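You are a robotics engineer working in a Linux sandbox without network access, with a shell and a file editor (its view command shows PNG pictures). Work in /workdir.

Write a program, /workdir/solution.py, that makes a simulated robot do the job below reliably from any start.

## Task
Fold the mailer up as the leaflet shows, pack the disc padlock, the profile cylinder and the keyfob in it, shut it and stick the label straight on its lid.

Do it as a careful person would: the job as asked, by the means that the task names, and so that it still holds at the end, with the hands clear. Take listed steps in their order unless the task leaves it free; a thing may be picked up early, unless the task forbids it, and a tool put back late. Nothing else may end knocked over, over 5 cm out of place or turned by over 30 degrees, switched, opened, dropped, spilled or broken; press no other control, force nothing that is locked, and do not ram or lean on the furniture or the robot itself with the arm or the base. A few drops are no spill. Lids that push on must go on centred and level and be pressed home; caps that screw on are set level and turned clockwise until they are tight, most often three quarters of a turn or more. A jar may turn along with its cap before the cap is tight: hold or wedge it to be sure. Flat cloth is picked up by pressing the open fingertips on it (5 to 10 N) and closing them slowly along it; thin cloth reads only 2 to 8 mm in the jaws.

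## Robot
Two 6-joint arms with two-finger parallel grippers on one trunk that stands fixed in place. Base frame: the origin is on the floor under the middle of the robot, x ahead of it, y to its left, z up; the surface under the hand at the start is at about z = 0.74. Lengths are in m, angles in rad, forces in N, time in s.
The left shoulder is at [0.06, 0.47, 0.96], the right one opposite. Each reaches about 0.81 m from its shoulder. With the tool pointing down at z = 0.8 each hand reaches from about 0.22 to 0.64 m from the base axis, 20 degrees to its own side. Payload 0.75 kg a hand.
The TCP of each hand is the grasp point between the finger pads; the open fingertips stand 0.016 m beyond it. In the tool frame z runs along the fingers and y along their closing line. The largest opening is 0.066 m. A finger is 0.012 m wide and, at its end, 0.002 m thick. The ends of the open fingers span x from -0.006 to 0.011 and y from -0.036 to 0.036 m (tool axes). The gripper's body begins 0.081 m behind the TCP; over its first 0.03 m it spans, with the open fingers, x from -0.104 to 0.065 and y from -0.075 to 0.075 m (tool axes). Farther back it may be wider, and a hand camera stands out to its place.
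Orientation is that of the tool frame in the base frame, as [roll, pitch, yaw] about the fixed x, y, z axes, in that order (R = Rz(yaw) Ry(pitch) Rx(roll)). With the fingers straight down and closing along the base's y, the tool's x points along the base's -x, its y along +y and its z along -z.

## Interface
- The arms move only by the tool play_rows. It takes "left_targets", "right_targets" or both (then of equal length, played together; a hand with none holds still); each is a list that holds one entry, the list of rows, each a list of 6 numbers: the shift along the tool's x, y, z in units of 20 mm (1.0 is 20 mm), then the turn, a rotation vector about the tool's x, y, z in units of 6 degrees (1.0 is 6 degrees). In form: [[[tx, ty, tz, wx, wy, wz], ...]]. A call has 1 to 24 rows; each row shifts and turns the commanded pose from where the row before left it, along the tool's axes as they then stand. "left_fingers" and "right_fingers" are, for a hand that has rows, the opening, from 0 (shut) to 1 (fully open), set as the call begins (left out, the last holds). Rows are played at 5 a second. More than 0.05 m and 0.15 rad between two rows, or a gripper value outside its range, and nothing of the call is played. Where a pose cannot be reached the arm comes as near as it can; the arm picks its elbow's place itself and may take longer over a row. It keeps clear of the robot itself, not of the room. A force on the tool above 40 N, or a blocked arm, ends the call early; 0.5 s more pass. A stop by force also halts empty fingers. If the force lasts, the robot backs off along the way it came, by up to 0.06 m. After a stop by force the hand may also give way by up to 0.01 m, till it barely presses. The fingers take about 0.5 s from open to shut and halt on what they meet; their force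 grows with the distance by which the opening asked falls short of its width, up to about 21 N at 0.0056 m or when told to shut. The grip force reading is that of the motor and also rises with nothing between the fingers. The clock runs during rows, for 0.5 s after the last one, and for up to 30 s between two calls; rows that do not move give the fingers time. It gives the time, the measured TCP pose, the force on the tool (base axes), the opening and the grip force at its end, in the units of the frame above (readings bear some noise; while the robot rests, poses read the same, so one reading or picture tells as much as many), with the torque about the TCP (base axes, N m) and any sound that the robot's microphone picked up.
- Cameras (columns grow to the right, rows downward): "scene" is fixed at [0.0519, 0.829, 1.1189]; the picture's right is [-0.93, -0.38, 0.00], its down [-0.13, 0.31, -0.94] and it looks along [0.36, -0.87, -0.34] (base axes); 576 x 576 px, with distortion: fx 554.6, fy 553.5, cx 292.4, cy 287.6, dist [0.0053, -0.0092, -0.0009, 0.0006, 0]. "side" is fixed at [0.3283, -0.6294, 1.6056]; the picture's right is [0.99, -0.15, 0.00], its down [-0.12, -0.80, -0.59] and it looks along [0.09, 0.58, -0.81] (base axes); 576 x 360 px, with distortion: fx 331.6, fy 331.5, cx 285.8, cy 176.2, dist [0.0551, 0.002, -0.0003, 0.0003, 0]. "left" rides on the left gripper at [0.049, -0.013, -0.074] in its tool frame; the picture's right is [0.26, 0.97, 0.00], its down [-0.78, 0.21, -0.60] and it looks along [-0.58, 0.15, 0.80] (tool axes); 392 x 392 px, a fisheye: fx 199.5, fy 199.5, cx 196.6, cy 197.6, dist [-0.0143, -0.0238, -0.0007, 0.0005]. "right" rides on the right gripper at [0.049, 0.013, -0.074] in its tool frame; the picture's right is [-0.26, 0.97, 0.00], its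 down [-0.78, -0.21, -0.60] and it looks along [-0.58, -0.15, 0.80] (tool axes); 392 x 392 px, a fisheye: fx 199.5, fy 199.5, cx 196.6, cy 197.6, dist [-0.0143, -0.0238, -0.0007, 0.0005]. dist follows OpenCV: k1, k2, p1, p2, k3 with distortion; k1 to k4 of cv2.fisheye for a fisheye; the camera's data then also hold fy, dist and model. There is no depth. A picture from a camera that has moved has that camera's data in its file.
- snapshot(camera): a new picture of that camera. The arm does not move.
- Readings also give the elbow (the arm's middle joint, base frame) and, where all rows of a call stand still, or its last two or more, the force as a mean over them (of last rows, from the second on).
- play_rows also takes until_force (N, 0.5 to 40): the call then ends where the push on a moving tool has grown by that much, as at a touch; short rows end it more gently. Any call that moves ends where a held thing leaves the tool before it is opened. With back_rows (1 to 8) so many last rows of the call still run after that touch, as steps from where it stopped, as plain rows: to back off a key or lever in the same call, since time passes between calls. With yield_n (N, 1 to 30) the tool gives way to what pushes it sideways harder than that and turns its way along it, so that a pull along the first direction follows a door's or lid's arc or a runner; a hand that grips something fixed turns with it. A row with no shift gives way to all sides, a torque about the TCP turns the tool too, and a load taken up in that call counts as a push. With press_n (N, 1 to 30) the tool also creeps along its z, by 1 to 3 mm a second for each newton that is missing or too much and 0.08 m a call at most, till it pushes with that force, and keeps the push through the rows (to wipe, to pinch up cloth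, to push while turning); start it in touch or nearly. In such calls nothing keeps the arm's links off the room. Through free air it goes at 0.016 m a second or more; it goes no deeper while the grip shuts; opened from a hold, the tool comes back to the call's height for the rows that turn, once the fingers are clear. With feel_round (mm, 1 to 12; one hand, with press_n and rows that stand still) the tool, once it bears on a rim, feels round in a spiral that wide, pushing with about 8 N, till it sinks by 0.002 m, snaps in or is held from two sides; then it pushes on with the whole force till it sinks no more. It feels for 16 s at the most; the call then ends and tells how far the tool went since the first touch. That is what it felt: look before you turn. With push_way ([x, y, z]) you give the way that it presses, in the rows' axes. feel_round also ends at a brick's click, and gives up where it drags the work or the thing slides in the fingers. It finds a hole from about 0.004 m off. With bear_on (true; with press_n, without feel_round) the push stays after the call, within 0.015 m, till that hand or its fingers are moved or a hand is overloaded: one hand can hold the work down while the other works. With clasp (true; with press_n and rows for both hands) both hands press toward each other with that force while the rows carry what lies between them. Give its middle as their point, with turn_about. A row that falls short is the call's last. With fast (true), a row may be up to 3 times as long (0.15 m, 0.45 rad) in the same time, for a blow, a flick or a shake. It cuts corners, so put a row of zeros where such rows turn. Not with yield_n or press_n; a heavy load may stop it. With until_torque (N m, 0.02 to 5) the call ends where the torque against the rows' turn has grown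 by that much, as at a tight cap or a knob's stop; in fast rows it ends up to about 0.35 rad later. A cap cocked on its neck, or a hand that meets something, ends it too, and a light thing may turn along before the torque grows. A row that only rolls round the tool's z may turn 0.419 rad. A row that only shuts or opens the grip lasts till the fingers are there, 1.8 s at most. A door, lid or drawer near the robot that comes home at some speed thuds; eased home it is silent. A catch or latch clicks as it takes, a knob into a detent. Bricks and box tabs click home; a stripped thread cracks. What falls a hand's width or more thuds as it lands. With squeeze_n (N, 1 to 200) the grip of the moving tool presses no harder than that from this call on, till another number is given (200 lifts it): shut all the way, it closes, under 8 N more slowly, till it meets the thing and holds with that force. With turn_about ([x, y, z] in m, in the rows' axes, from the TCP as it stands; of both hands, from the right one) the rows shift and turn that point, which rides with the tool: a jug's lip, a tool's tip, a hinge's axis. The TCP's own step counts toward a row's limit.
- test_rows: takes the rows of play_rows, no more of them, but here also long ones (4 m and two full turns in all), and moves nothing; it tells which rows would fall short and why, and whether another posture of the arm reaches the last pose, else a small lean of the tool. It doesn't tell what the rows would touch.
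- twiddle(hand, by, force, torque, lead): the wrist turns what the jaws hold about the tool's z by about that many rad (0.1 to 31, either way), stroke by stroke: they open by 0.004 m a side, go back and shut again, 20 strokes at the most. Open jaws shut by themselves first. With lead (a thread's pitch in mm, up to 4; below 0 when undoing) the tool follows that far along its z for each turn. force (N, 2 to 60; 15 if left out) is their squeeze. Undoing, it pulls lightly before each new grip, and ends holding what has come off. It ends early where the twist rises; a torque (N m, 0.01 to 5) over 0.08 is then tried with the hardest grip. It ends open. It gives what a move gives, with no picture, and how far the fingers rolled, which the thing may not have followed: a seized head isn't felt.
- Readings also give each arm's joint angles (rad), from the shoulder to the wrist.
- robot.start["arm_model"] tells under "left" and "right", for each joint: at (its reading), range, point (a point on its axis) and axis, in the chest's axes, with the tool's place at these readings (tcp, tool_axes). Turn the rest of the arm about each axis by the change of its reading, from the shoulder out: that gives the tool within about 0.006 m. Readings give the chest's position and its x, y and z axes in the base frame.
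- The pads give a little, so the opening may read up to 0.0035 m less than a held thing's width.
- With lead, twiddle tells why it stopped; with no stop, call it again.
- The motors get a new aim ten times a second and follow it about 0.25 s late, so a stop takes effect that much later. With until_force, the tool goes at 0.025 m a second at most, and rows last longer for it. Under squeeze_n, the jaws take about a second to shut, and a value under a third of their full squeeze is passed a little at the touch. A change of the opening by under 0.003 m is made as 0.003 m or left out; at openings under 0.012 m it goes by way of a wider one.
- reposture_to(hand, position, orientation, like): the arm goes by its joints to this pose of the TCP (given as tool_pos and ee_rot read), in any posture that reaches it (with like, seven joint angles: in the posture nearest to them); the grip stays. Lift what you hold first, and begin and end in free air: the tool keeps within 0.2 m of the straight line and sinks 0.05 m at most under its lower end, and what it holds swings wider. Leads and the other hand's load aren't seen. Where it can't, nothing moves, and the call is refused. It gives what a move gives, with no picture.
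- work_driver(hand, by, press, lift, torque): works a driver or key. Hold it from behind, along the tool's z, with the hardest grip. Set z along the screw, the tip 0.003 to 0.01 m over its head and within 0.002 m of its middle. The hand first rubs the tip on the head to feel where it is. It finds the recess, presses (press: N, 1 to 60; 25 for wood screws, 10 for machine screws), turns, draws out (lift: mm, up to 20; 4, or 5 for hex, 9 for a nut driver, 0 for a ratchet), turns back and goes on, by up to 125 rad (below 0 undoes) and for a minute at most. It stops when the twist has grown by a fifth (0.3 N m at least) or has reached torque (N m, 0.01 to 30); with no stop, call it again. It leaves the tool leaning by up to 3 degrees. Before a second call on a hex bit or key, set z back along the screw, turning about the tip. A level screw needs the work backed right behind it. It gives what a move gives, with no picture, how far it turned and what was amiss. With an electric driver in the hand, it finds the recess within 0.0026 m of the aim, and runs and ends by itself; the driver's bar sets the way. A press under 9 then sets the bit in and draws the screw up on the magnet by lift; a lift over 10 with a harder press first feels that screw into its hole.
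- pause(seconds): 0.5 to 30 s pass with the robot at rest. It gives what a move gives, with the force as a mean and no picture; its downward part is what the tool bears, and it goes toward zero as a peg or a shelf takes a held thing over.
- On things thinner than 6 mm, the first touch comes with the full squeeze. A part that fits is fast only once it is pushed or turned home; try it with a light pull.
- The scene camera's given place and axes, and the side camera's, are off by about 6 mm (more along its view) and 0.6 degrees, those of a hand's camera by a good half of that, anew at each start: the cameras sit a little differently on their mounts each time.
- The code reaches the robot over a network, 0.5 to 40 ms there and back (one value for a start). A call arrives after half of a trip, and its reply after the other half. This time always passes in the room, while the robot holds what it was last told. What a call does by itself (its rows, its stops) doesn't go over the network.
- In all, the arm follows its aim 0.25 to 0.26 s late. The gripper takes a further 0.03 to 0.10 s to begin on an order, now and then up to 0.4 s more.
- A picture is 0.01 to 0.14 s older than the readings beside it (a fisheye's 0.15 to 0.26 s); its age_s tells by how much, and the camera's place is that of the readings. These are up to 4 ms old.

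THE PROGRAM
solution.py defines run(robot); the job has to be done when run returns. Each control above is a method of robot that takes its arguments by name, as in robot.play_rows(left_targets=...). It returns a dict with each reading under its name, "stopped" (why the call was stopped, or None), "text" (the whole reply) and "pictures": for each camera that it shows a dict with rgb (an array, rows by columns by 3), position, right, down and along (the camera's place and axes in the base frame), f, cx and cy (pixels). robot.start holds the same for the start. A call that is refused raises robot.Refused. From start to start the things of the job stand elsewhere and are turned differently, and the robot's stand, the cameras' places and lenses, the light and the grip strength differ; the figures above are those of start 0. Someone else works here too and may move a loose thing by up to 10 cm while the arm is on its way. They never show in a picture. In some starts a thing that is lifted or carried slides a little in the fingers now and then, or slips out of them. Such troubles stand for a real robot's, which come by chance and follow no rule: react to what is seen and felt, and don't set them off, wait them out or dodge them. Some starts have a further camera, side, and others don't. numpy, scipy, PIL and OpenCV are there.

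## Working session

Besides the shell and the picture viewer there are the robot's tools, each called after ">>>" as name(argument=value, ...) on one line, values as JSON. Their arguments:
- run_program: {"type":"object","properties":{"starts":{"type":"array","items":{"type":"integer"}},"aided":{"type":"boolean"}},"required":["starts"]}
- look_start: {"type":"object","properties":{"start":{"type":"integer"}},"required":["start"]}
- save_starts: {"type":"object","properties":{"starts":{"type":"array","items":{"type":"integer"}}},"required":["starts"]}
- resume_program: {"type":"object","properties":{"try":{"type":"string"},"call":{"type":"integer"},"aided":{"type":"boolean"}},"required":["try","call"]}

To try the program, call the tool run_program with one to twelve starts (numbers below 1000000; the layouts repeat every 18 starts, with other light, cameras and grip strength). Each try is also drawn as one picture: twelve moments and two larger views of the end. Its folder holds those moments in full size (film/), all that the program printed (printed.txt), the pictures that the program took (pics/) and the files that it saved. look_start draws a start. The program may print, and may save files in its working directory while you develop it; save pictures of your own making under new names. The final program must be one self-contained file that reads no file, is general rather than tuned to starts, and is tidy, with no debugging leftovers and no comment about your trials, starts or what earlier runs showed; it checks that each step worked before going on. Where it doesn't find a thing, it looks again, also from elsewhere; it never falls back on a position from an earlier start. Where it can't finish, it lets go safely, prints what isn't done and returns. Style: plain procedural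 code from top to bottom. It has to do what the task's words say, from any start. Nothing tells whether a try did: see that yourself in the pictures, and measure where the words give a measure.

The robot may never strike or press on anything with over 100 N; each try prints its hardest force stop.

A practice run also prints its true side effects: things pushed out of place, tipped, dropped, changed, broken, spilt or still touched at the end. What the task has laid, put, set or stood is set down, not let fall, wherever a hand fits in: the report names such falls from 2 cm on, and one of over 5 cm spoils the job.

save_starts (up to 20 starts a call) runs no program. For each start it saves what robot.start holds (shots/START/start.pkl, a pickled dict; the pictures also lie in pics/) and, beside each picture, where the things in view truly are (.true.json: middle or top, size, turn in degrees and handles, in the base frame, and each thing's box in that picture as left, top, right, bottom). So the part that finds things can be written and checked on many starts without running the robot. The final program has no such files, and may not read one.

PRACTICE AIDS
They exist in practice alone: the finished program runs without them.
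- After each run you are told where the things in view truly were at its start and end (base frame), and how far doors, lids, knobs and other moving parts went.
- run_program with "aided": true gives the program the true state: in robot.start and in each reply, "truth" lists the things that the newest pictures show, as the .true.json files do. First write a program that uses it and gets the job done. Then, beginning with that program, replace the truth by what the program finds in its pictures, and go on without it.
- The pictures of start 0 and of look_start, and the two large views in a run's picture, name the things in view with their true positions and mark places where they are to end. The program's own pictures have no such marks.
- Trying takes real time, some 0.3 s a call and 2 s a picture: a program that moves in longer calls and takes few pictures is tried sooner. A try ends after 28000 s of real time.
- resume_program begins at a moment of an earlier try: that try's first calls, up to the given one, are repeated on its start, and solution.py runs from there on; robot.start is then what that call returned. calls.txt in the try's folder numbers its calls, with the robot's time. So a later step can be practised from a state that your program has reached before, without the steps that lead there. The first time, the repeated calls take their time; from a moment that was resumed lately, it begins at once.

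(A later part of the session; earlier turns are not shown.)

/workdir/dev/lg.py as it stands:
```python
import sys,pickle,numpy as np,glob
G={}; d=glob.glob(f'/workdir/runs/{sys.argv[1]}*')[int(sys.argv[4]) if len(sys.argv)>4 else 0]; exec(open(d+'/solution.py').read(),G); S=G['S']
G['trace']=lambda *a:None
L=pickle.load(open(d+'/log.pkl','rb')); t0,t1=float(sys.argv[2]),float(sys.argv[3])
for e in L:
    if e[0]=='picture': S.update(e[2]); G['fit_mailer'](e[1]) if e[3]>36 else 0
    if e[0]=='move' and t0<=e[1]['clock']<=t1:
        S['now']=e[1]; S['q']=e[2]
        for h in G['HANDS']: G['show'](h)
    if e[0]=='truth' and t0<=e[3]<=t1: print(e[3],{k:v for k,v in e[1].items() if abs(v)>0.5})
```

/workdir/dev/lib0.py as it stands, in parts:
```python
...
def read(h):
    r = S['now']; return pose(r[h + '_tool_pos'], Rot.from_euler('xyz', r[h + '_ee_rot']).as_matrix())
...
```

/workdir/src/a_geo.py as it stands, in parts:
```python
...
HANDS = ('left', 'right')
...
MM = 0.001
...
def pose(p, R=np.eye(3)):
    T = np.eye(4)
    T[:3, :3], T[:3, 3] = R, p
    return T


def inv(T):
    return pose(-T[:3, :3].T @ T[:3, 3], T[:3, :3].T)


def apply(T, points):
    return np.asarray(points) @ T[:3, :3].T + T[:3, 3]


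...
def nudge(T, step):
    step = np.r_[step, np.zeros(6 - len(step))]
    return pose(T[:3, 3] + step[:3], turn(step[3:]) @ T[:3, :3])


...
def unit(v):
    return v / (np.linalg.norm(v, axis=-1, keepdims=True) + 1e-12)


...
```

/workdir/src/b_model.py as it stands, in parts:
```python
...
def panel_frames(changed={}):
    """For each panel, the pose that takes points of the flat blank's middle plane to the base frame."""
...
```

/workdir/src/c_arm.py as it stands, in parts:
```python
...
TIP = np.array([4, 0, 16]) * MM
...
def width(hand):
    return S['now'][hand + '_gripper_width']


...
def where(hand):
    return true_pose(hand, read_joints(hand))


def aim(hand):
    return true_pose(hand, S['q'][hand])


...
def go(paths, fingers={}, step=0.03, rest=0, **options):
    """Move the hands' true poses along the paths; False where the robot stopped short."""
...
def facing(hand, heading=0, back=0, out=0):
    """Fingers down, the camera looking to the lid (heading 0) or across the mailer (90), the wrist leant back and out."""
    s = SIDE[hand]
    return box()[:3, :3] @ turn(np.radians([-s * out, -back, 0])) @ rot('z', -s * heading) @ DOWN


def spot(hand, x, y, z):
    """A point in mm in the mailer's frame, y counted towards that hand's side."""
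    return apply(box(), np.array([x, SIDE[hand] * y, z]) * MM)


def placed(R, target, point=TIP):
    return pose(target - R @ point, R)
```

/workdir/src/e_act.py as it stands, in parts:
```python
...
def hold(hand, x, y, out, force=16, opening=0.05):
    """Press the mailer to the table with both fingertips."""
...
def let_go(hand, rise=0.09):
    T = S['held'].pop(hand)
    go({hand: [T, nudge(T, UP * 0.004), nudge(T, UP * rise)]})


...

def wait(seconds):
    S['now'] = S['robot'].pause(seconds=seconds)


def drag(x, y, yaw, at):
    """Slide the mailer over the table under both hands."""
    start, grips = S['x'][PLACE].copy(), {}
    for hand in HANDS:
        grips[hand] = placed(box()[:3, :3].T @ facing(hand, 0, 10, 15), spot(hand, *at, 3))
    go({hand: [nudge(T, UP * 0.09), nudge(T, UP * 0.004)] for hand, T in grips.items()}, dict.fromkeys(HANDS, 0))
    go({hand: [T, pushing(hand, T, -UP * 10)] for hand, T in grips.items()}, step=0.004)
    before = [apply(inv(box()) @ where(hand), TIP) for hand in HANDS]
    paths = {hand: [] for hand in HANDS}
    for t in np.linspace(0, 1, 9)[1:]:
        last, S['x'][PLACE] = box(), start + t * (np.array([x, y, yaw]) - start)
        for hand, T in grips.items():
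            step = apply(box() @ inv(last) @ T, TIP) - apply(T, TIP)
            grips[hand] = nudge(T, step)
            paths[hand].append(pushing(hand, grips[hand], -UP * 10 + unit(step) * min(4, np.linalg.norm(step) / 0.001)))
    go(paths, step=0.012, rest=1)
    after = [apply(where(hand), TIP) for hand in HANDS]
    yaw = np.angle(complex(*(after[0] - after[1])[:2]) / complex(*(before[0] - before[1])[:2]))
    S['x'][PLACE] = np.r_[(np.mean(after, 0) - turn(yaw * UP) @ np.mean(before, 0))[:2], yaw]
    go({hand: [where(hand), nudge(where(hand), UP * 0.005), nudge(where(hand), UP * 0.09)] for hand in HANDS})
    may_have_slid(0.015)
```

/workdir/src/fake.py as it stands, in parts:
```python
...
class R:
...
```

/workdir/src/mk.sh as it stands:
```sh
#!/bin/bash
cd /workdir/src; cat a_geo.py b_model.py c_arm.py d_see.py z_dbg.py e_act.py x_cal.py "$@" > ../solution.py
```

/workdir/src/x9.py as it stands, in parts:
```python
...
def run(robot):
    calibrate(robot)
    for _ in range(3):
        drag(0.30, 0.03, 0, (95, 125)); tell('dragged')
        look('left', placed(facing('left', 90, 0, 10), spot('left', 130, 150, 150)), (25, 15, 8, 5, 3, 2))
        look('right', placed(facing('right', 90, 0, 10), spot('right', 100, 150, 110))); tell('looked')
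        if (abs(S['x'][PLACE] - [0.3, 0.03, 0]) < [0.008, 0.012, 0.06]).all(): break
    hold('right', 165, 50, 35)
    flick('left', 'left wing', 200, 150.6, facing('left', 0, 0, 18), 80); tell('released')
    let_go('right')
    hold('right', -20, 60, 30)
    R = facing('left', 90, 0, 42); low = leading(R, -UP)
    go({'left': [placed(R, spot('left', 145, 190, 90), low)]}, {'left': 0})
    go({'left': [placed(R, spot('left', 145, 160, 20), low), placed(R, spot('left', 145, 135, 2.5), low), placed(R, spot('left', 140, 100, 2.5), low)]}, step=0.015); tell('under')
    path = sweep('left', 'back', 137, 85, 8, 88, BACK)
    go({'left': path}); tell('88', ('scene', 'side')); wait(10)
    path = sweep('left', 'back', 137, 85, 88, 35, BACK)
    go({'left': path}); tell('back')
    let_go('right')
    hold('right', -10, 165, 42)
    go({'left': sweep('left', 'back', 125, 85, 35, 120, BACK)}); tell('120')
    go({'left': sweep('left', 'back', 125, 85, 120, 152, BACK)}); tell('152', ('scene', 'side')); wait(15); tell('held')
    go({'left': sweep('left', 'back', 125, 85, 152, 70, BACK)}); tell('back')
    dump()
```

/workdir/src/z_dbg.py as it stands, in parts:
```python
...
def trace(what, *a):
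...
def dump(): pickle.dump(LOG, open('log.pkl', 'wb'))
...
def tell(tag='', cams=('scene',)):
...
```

>>> run_program(starts=[12], aided=true)

```text
start 12: the program ran to its end; ended at 167 s after 85 calls; force stops 0; side effects: order box right side is still touched; picture: runs/020_start12/film.png
truly, at the start (base frame, m): mailer middle [0.336, 0.004, 0.741], turned -64.0 degrees; disc padlock middle [0.687, 0.405, 0.749], turned -6.0 degrees; mailer inside top [0.34, 0.006, 0.743], turned -64.0 degrees; profile cylinder middle [0.541, 0.304, 0.748], turned 146.0 degrees; keyfob middle [0.681, 0.216, 0.748], turned 13.0 degrees; label middle [0.5, -0.33, 0.815], turned -95.0 degrees; mailer right outer wall middle [0.396, -0.119, 0.741], turned to 0.0 degrees (shut 90.0, open 0.0); mailer front wall middle [0.251, -0.038, 0.741], turned to 0.0 degrees (shut 90.0, open 0.0); mailer left lid wing middle [0.454, 0.192, 0.741], turned to 0.0 degrees (shut 90.0, open 0.0); mailer back wall middle [0.422, 0.046, 0.741], turned to -0.0 degrees (shut 90.0, open 0.0); mailer right front ear middle [0.308, -0.152, 0.741], turned to -0.0 degrees (shut 90.0, open 0.0); mailer right wall top middle [0.412, -0.152, 0.741], turned to 0.0 degrees (shut 90.0, open 0.0); mailer right back ear middle [0.476, -0.07, 0.741], turned to 0.0 degrees (shut 90.0, open 0.0); mailer left back ear middle [0.364, 0.159, 0.741], turned to 0.0 degrees (shut 90.0, open 0.0); mailer right inner wall middle [0.428, -0.185, 0.741], turned to 0.0 degrees (shut 90.0, open 0.0); mailer left outer wall middle [0.276, 0.127, 0.741], turned to 0.0 degrees (shut 90.0, open 0.0)
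truly, at the end (base frame, m): mailer middle [0.302, 0.022, 0.742], turned -89.0 degrees; disc padlock middle [0.687, 0.405, 0.749], turned -6.0 degrees; mailer inside top [0.306, 0.022, 0.743], turned -89.0 degrees; profile cylinder middle [0.541, 0.304, 0.748], turned 146.0 degrees; keyfob middle [0.681, 0.216, 0.748], turned 13.0 degrees; label middle [0.5, -0.33, 0.815], turned -95.0 degrees; mailer right wall top middle [0.304, -0.152, 0.741], turned to 0.4 degrees (shut 90.0, open 0.0); mailer right outer wall middle [0.303, -0.115, 0.741], turned to -0.0 degrees (shut 90.0, open 0.0); mailer right inner wall middle [0.304, -0.188, 0.742], turned to 0.0 degrees (shut 90.0, open 0.0); mailer left back ear middle [0.394, 0.15, 0.742], turned to 0.0 degrees (shut 90.0, open 0.0); mailer right front ear middle [0.21, -0.107, 0.742], turned to 0.0 degrees (shut 90.0, open 0.0); mailer left outer wall middle [0.3, 0.159, 0.742], turned to -0.0 degrees (shut 90.0, open 0.0); mailer right back ear middle [0.397, -0.105, 0.742], turned to 0.0 degrees (shut 90.0, open 0.0); mailer left lid wing middle [0.489, 0.136, 0.757], turned to 38.7 degrees (shut 90.0, open 0.0); mailer left wall top middle [0.3, 0.196, 0.742], turned to -0.0 degrees (shut 90.0, open 0.0); mailer back wall middle [0.397, 0.023, 0.742], turned to -0.0 degrees (shut 90.0, open 0.0)
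truly, parts that move: mailer right outer wall turns from 90 (shut) to 0 (open) degrees: 0 at the start, 0 to 0 on the way, -0 at the end; mailer front wall turns from 90 (shut) to 0 (open) degrees: 0 at the start, 0 to 0 on the way, 0 at the end; mailer left lid wing turns from 90 (shut) to 0 (open) degrees: 0 at the start, 0 to 80.8 on the way, 38.7 at the end; mailer back wall turns from 90 (shut) to 0 (open) degrees: -0 at the start, -0 to -0 on the way, -0 at the end; mailer right front ear turns from 90 (shut) to 0 (open) degrees: -0 at the start, -0 to -0 on the way, 0 at the end; mailer right wall top turns from 90 (shut) to 0 (open) degrees: 0 at the start, 0 to 0.4 on the way, 0.4 at the end; mailer right back ear turns from 90 (shut) to 0 (open) degrees: 0 at the start, 0 to 0 on the way, 0 at the end; mailer left back ear turns from 90 (shut) to 0 (open) degrees: 0 at the start, 0 to 0 on the way, 0 at the end
left [1.0, 0.97, 0.89, 0.98]
right [1.0, 0.99, 0.95, 0.97]
dragged t44 (8 -8 6 tilt 0) 
look left 0.97 [0.307 0.016 0.095] 
look right 0.97 [0.308 0.016 0.096] 
looked t53 (-4 3 1 tilt 0) 
dragged t64 (4 -2 4 tilt 0) 
look left 0.95 [0.304 0.018 0.074] 
look right 0.97 [0.305 0.019 0.074] 
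looked t72 (-3 2 1 tilt 0) 
dragged t82 (1 1 1 tilt 0) 
look left 0.92 [0.301 0.021 0.053] 
look right 0.97 [0.302 0.021 0.055] 
looked t90 (-3 2 0 tilt 0) 
   edge [-2.   0.1]
flicked t107 (-4 1 0 tilt 0) LW=81
released t108 (-4 1 0 tilt 0) LW=39
under t122 (-1 0 -2 tilt 0) LW=40
88 t125 (-1 0 -2 tilt 0) LW=39
back t138 (-1 0 -2 tilt 0) LW=39
120 t146 (0 1 -2 tilt 0) 
152 t148 (0 1 -2 tilt 0) 
held t164 (0 1 -2 tilt 0) 
back t167 (0 1 -2 tilt 0) LW=39
```

```bash
cd /workdir; python3 dev/lg.py 020 108 126 | cut -c1-150; ls runs/020_start12/pics | grep png | tail -12 | tr '\n' ' '; grep -n "" runs/020_start12/calls.txt | sed -n 58,72p | tr '\n' ';'
```

```text
 l t 108.9 tip [201.3  75.1 100.5] real-aim [ 1.2  1.7 -0.6] [ 0.1 -0.1 -0.3] F [-0.1, 0.1, -5.9] w 0.0659
 r t 108.9 tip [166.2 -47.8   6.2] real-aim [14.3  9.4 30.2] [ 3.1 -2.4 -1.1] F [5.7, 3.8, 20.4] w 0.0499
108.9 {'left wing': 38.7}
 l t 110.8 tip [201.4  74.8 101.6] real-aim [1.4 1.4 0.5] [ 0.1 -0.1 -0.3] F [1.6, -0.6, -6.7] w 0.0659
 r t 110.8 tip [165.4 -47.5  96.7] real-aim [ 0.5 -2.   0.5] [ 0.1 -0.  -0.3] F [0.8, 1.9, -4.9] w 0.0499
 l t 113.4 tip [202.   74.5 102.9] real-aim [2.  1.2 1.8] [-0.  -0.2 -0.3] F [2.5, -0.7, -4.7] w 0.0659
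 r t 113.4 tip [-22.1 -56.9  10. ] real-aim [-2.  -1.8  0.3] [-0.  -0.2  0.5] F [-3.9, -5.1, 3.7] w 0.0499
 l t 115.3 tip [202.3  74.4 103.6] real-aim [2.2 1.1 2.5] [-0.1 -0.3 -0.3] F [1.4, -0.8, -5.0] w 0.0659
 r t 115.3 tip [-21.8 -57.2   5.2] real-aim [ 6.8  9.8 18.4] [ 2.2 -1.5 -0.1] F [-2.0, -3.3, 18.9] w 0.0499
 l t 119.0 tip [146.5 187.4  96.5] real-aim [1.3 1.5 2.8] [ 0.  -0.1  0.3] F [9.1, -3.1, -4.4] w 0.0
 r t 119.0 tip [-21.7 -57.3   5.2] real-aim [ 7.   9.8 18.4] [ 2.  -1.4 -0.1] F [-2.3, -4.1, 21.6] w 0.0499
 l t 122.0 tip [148.6 108.9   5.7] real-aim [ 7.7 13.3 -0.4] [0.4 0.  1.5] F [-8.5, 11.2, 8.9] w 0.0
 r t 122.0 tip [-20.3 -58.    4.7] real-aim [ 8.3  9.2 17.9] [ 2.  -1.2 -0.5] F [-1.4, -4.7, 22.0] w 0.0498
122.0 {'left wing': 40.1}
 l t 125.2 tip [68.7 84.9 80.5] real-aim [1.2 2.4 0.6] [ 0.1 -0.   0. ] F [8.9, -3.7, -6.3] w 0.0
 r t 125.2 tip [-20.1 -58.2   4.7] real-aim [ 8.6  9.  17.9] [ 2.  -1.3 -0.3] F [-2.1, -4.4, 22.2] w 0.0498
125.2 {'left wing': 38.7}
065_scene.png 073_scene.png 075_scene.png 083_scene.png 085_scene.png 086_side.png 090_scene.png 096_scene.png 098_scene.png 099_side.png 102_scene.png 104_scene.png 58:58 107.8 s play_rows;59:59 107.8 s snapshot;60:60 108.9 s play_rows;61:61 109.0 s snapshot;62:62 110.8 s play_rows;63:63 113.4 s play_rows;64:64 115.3 s play_rows;65:65 119.0 s play_rows;66:66 122.0 s play_rows;67:67 122.0 s snapshot;68:68 125.2 s play_rows;69:69 125.3 s snapshot;70:70 125.3 s snapshot;71:71 135.9 s pause;72:72 138.1 s play_rows;
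```

```bash
cd /workdir/src; python3 - <<'E'
s=open('e_act.py').read()
s=s.replace("def wait(seconds):",'''def astride(hand, name, x, y, towards, changed={}):
    """The pose with the panel between the fingertips at the blank's point (x, y), the wrist in that direction on the blank."""
    frame = panel_frames(changed)[name]
    z = -frame[:3, :3] @ np.r_[np.cos(np.radians(towards)), np.sin(np.radians(towards)), 0]
    ways = [np.c_[np.cross(closing, z), closing, z] for closing in (frame[:3, 2], -frame[:3, 2])]
    return placed(max(ways, key=lambda R: np.trace(R.T @ aim(hand)[:3, :3])), apply(frame, np.array([x, y, 0]) * MM))


def drawn_back(T, distance):
    return T @ pose([0, 0, -distance])


def steer(hand, name, grip, names, stages):
    """Carry a pinched panel so that these creases pass through the stages' angles."""
    path = []
    for a, b in zip(np.array(stages[:-1]), np.array(stages[1:])):
        for degrees in np.linspace(a, b, int(abs(b - a).max() / 6) + 2)[1:]:
            path.append(panel_frames(dict(zip(names, degrees)))[name] @ grip)
    return go({hand: path})


def wait(seconds):''')
s=s.replace("""    go(paths, step=0.012, rest=1)
    after = [apply(where(hand), TIP) for hand in HANDS]""","""    slack = {hand: unit(path[-1][:3, 3] - path[0][:3, 3]) * 0.006 for hand, path in paths.items()}
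    go({hand: [nudge(T, slack[hand]) for T in path] for hand, path in paths.items()}, step=0.012, rest=1)
    after = [apply(where(hand), TIP) - slack[hand] for hand in HANDS]""")
open('e_act.py','w').write(s)
s=open('x9.py').read()
a=s.index("    R = facing('left', 90, 0, 42)")
s=s[:a]+"""    go({'left': placed(facing('left', 0, -20, 35), spot('left', 190, 150, 75))}, {'left': 0.028})
    T = astride('left', 'left wing', 158, 116, 60, {'left wing': 43})
    go({'left': [drawn_back(T, 0.06), T]}, step=0.015)
    go({'left': T}, {'left': 0}, rest=3); tell('pinched'); print(width('left'))
    grip = inv(panel_frames({'left wing': 43})['left wing']) @ T
    names = ('back', 'lid', 'left wing')
    steer('left', 'left wing', grip, names, [(0, 0, 43), (40, 0, 35), (88, -15, 15)]); tell('88', ('scene', 'side')); wait(5)
    steer('left', 'left wing', grip, names, [(88, -15, 15), (45, -5, 25)]); tell('45')
    let_go('right'); tell('free')
    hold('right', -10, 165, 42)
    last = (45, -5, 25)
    for stage in [(90, -20, 15), (120, -35, 10), (140, -50, 10), (160, -65, 10)]:
        steer('left', 'left wing', grip, names, [last, stage]); last = stage; tell(str(stage))
    tell('top', ('scene', 'side')); wait(15); tell('held')
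    steer('left', 'left wing', grip, names, [last, (88, -30, 10)]); tell('back')
    go({'left': aim('left')}, {'left': 0.04}, rest=2); go({'left': drawn_back(aim('left'), 0.07)}); tell('released')
    dump()
"""
s=s.replace("[0.008, 0.012, 0.06]","[0.012, 0.015, 0.09]")
open('x9.py','w').write(s)
E
./mk.sh x9.py; for k in 12; do python3 fake.py $k | grep -v '^l[oe]\|^ri'; done
```

```text
-- dragged
-- looked
   edge [-36.6  -0.8]
-- flicked
-- released
   74.2 CLOSE table left 4 [158. 110.  18.]
   75.5 CLOSE table left 4 [158. 110.  18.]
-- pinched
0.0
-- 88
-- 45
-- free
-- (90, -20, 15)
-- (120, -35, 10)
-- (140, -50, 10)
   97.1 NEAR LIMIT/JUMP left [ -5. 116.  59.] [ 0.59  0.47  2.47  2.21  0.93 -3.02] [ 0.01  0.02  0.01  0.05  0.02 -0.06]
   97.1 UNREACHABLE left [ -8. 116.  53.] 0.0032 [ 0.6   0.49  2.48  2.25  0.95 -3.05]
-- (160, -65, 10)
-- top
-- held
-- back
-- released
calls 45 time 118.7
```

```bash
cd /workdir/src; wc -l *.py; cat a_geo.py b_model.py
```

```text
   74 a_geo.py
   78 b_model.py
  172 c_arm.py
  238 d_see.py
  114 e_act.py
   34 fake.py
   20 x10.py
   15 x6.py
   19 x7.py
   27 x8.py
   29 x9.py
   20 x_cal.py
   71 z_dbg.py
  911 total
import numpy as np
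import cv2
from scipy.spatial.transform import Rotation

HANDS = ('left', 'right')
SIDE = {'left': 1, 'right': -1}
OTHER = {'left': 'right', 'right': 'left'}
TABLE = 0.74
CARD = 0.003
MM = 0.001
UP = np.array([0.0, 0.0, 1.0])
S = {}


# ---------------------------------------------------------------- geometry

def turn(vector):
    return cv2.Rodrigues(np.asarray(vector, float))[0]


def rot(axis, degrees):
    return turn(np.radians(degrees) * np.eye(3)['xyz'.index(axis)])


def rotvec(R):
    return Rotation.from_matrix(R).as_rotvec()


def pose(p, R=np.eye(3)):
    T = np.eye(4)
    T[:3, :3], T[:3, 3] = R, p
    return T


def inv(T):
    return pose(-T[:3, :3].T @ T[:3, 3], T[:3, :3].T)


def apply(T, points):
    return np.asarray(points) @ T[:3, :3].T + T[:3, 3]


def gap(A, B):
    """Shift and turn from pose A to pose B, in base axes."""
    return np.r_[B[:3, 3] - A[:3, 3], rotvec(B[:3, :3] @ A[:3, :3].T)]


def nudge(T, step):
    step = np.r_[step, np.zeros(6 - len(step))]
    return pose(T[:3, 3] + step[:3], turn(step[3:]) @ T[:3, :3])


def blend(A, B, t):
    return nudge(A, t * gap(A, B))


def unit(v):
    return v / (np.linalg.norm(v, axis=-1, keepdims=True) + 1e-12)


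def nearest_rotation(M):
    u, _, v = np.linalg.svd(M)
    return u @ v


def inside(polygon, points):
    hit = np.zeros(points.shape[:-1], bool)
    x, y = points[..., 0], points[..., 1]
    for a, b in zip(polygon, np.roll(polygon, -1, 0)):
        if a[1] != b[1]:
            hit ^= ((a[1] > y) != (b[1] > y)) & (x < a[0] + (y - a[1]) * (b[0] - a[0]) / (b[1] - a[1]))
    return hit


# ---------------------------------------------------------------- the mailer
# Its frame lies under the middle of the base, x towards the lid, y to the left. Outlines are in mm on the flat blank.

def mirror_x(points):
    return [(-x, y) for x, y in points[::-1]]


def mirror_y(points):
    return [(x, -y) for x, y in points[::-1]]


def make_panels():
    """name: (parent, point on the crease, axis of the crease, outline)"""
    ear = [(65, 100), (127, 100), (124.4, 133.8), (110.7, 158.4), (68.5, 158.4), (65, 155)]
    wing = [(131.5, 92), (243, 92), (222, 150.6), (183, 150.6), (165.5, 139.7), (149, 126), (137.3, 110.5)]
    tuck = [(309.6, 70), (306.3, 78.3), (300.5, 84.7), (290, 88), (248.3, 88)]
    front = [(-61.5, 100), (-128.5, 100), (-128.5, 12), (-120, 8)]
    panels = {
        'base': (None, (0, 0), (0, 0), [(-61.5, -103.2), (61.5, -103.2), (61.5, 103.2), (-61.5, 103.2)]),
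        'back': ('base', (61.5, 0), (0, -1), [(61.5, -100), (128.6, -100), (128.6, 100), (61.5, 100)]),
        'front': ('base', (-61.5, 0), (0, 1), front + [(-117.5, 0)] + mirror_y(front)),
        'lid': ('back', (128.6, 0), (0, -1), [(128.6, -92), (248.3, -92), (248.3, 92), (128.6, 92)]),
        'tuck': ('lid', (248.3, 0), (0, -1), tuck + mirror_y(tuck)),
    }
    for side, s in SIDE.items():
        for name, parent, y, outline in (
                ('outer wall', 'base', 103.2, [(-62.6, 103.2), (62.6, 103.2), (62.6, 172), (-62.6, 172)]),
                ('wall top', side + ' outer wall', 170.2, [(-58.4, 170.2), (58.4, 170.2), (58.4, 177), (-58.4, 177)]),
                ('inner wall', side + ' wall top', 177, [(-58.4, 177), (58.4, 177), (55.4, 243), (-55.4, 243)]),
                ('back ear', 'back', 100, ear), ('front ear', 'front', 100, mirror_x(ear)), ('wing', 'lid', 92, wing)):
            panels[side + ' ' + name] = (parent, (0, s * y), (s, 0), outline if s > 0 else mirror_y(outline))
    return {n: (parent, np.r_[point, 0] * MM, np.r_[axis, 0.0], np.array(outline) * MM)
            for n, (parent, point, axis, outline) in panels.items()}


PANELS = make_panels()
NAMES = list(PANELS)
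SLOTS = np.array([(x, y) for x in (-32.3, 32.3) for y in (-97.5, 97.5)]) * MM

# What is estimated: per arm six joint offsets and a shift of its foot, the mailer's x, y and yaw, and its fold angles.
OFFSETS = {'left': slice(0, 6), 'right': slice(9, 15)}
FOOT = {'left': slice(6, 9), 'right': slice(15, 18)}
PLACE = slice(18, 21)
FOLD = {name: 21 + i for i, name in enumerate(NAMES)}


def box():
    x, y, yaw = S['x'][PLACE]
    return pose([x, y, TABLE], turn(yaw * UP))


def angle(name):
    return float(np.degrees(S['x'][FOLD[name]]))


def panel_frames(changed={}):
    """For each panel, the pose that takes points of the flat blank's middle plane to the base frame."""
    frames = {}
    for name, (parent, point, axis, _) in PANELS.items():
        R = turn(np.radians(changed.get(name, angle(name))) * axis)
        frames[name] = frames[parent] @ pose(point - R @ point, R) if parent else box() @ pose(UP * CARD / 2)
    return frames


def believe(index, value, spread):
    S['x'][index] = value
    S['P'][index, :] = S['P'][:, index] = 0
    S['P'][index, index] = spread ** 2


def expect(name, degrees, spread):
    believe(FOLD[name], np.radians(degrees), np.radians(spread))


def may_have_slid(distance):
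    S['P'][PLACE, PLACE] += np.diag([distance, distance, distance / 0.12]) ** 2
```

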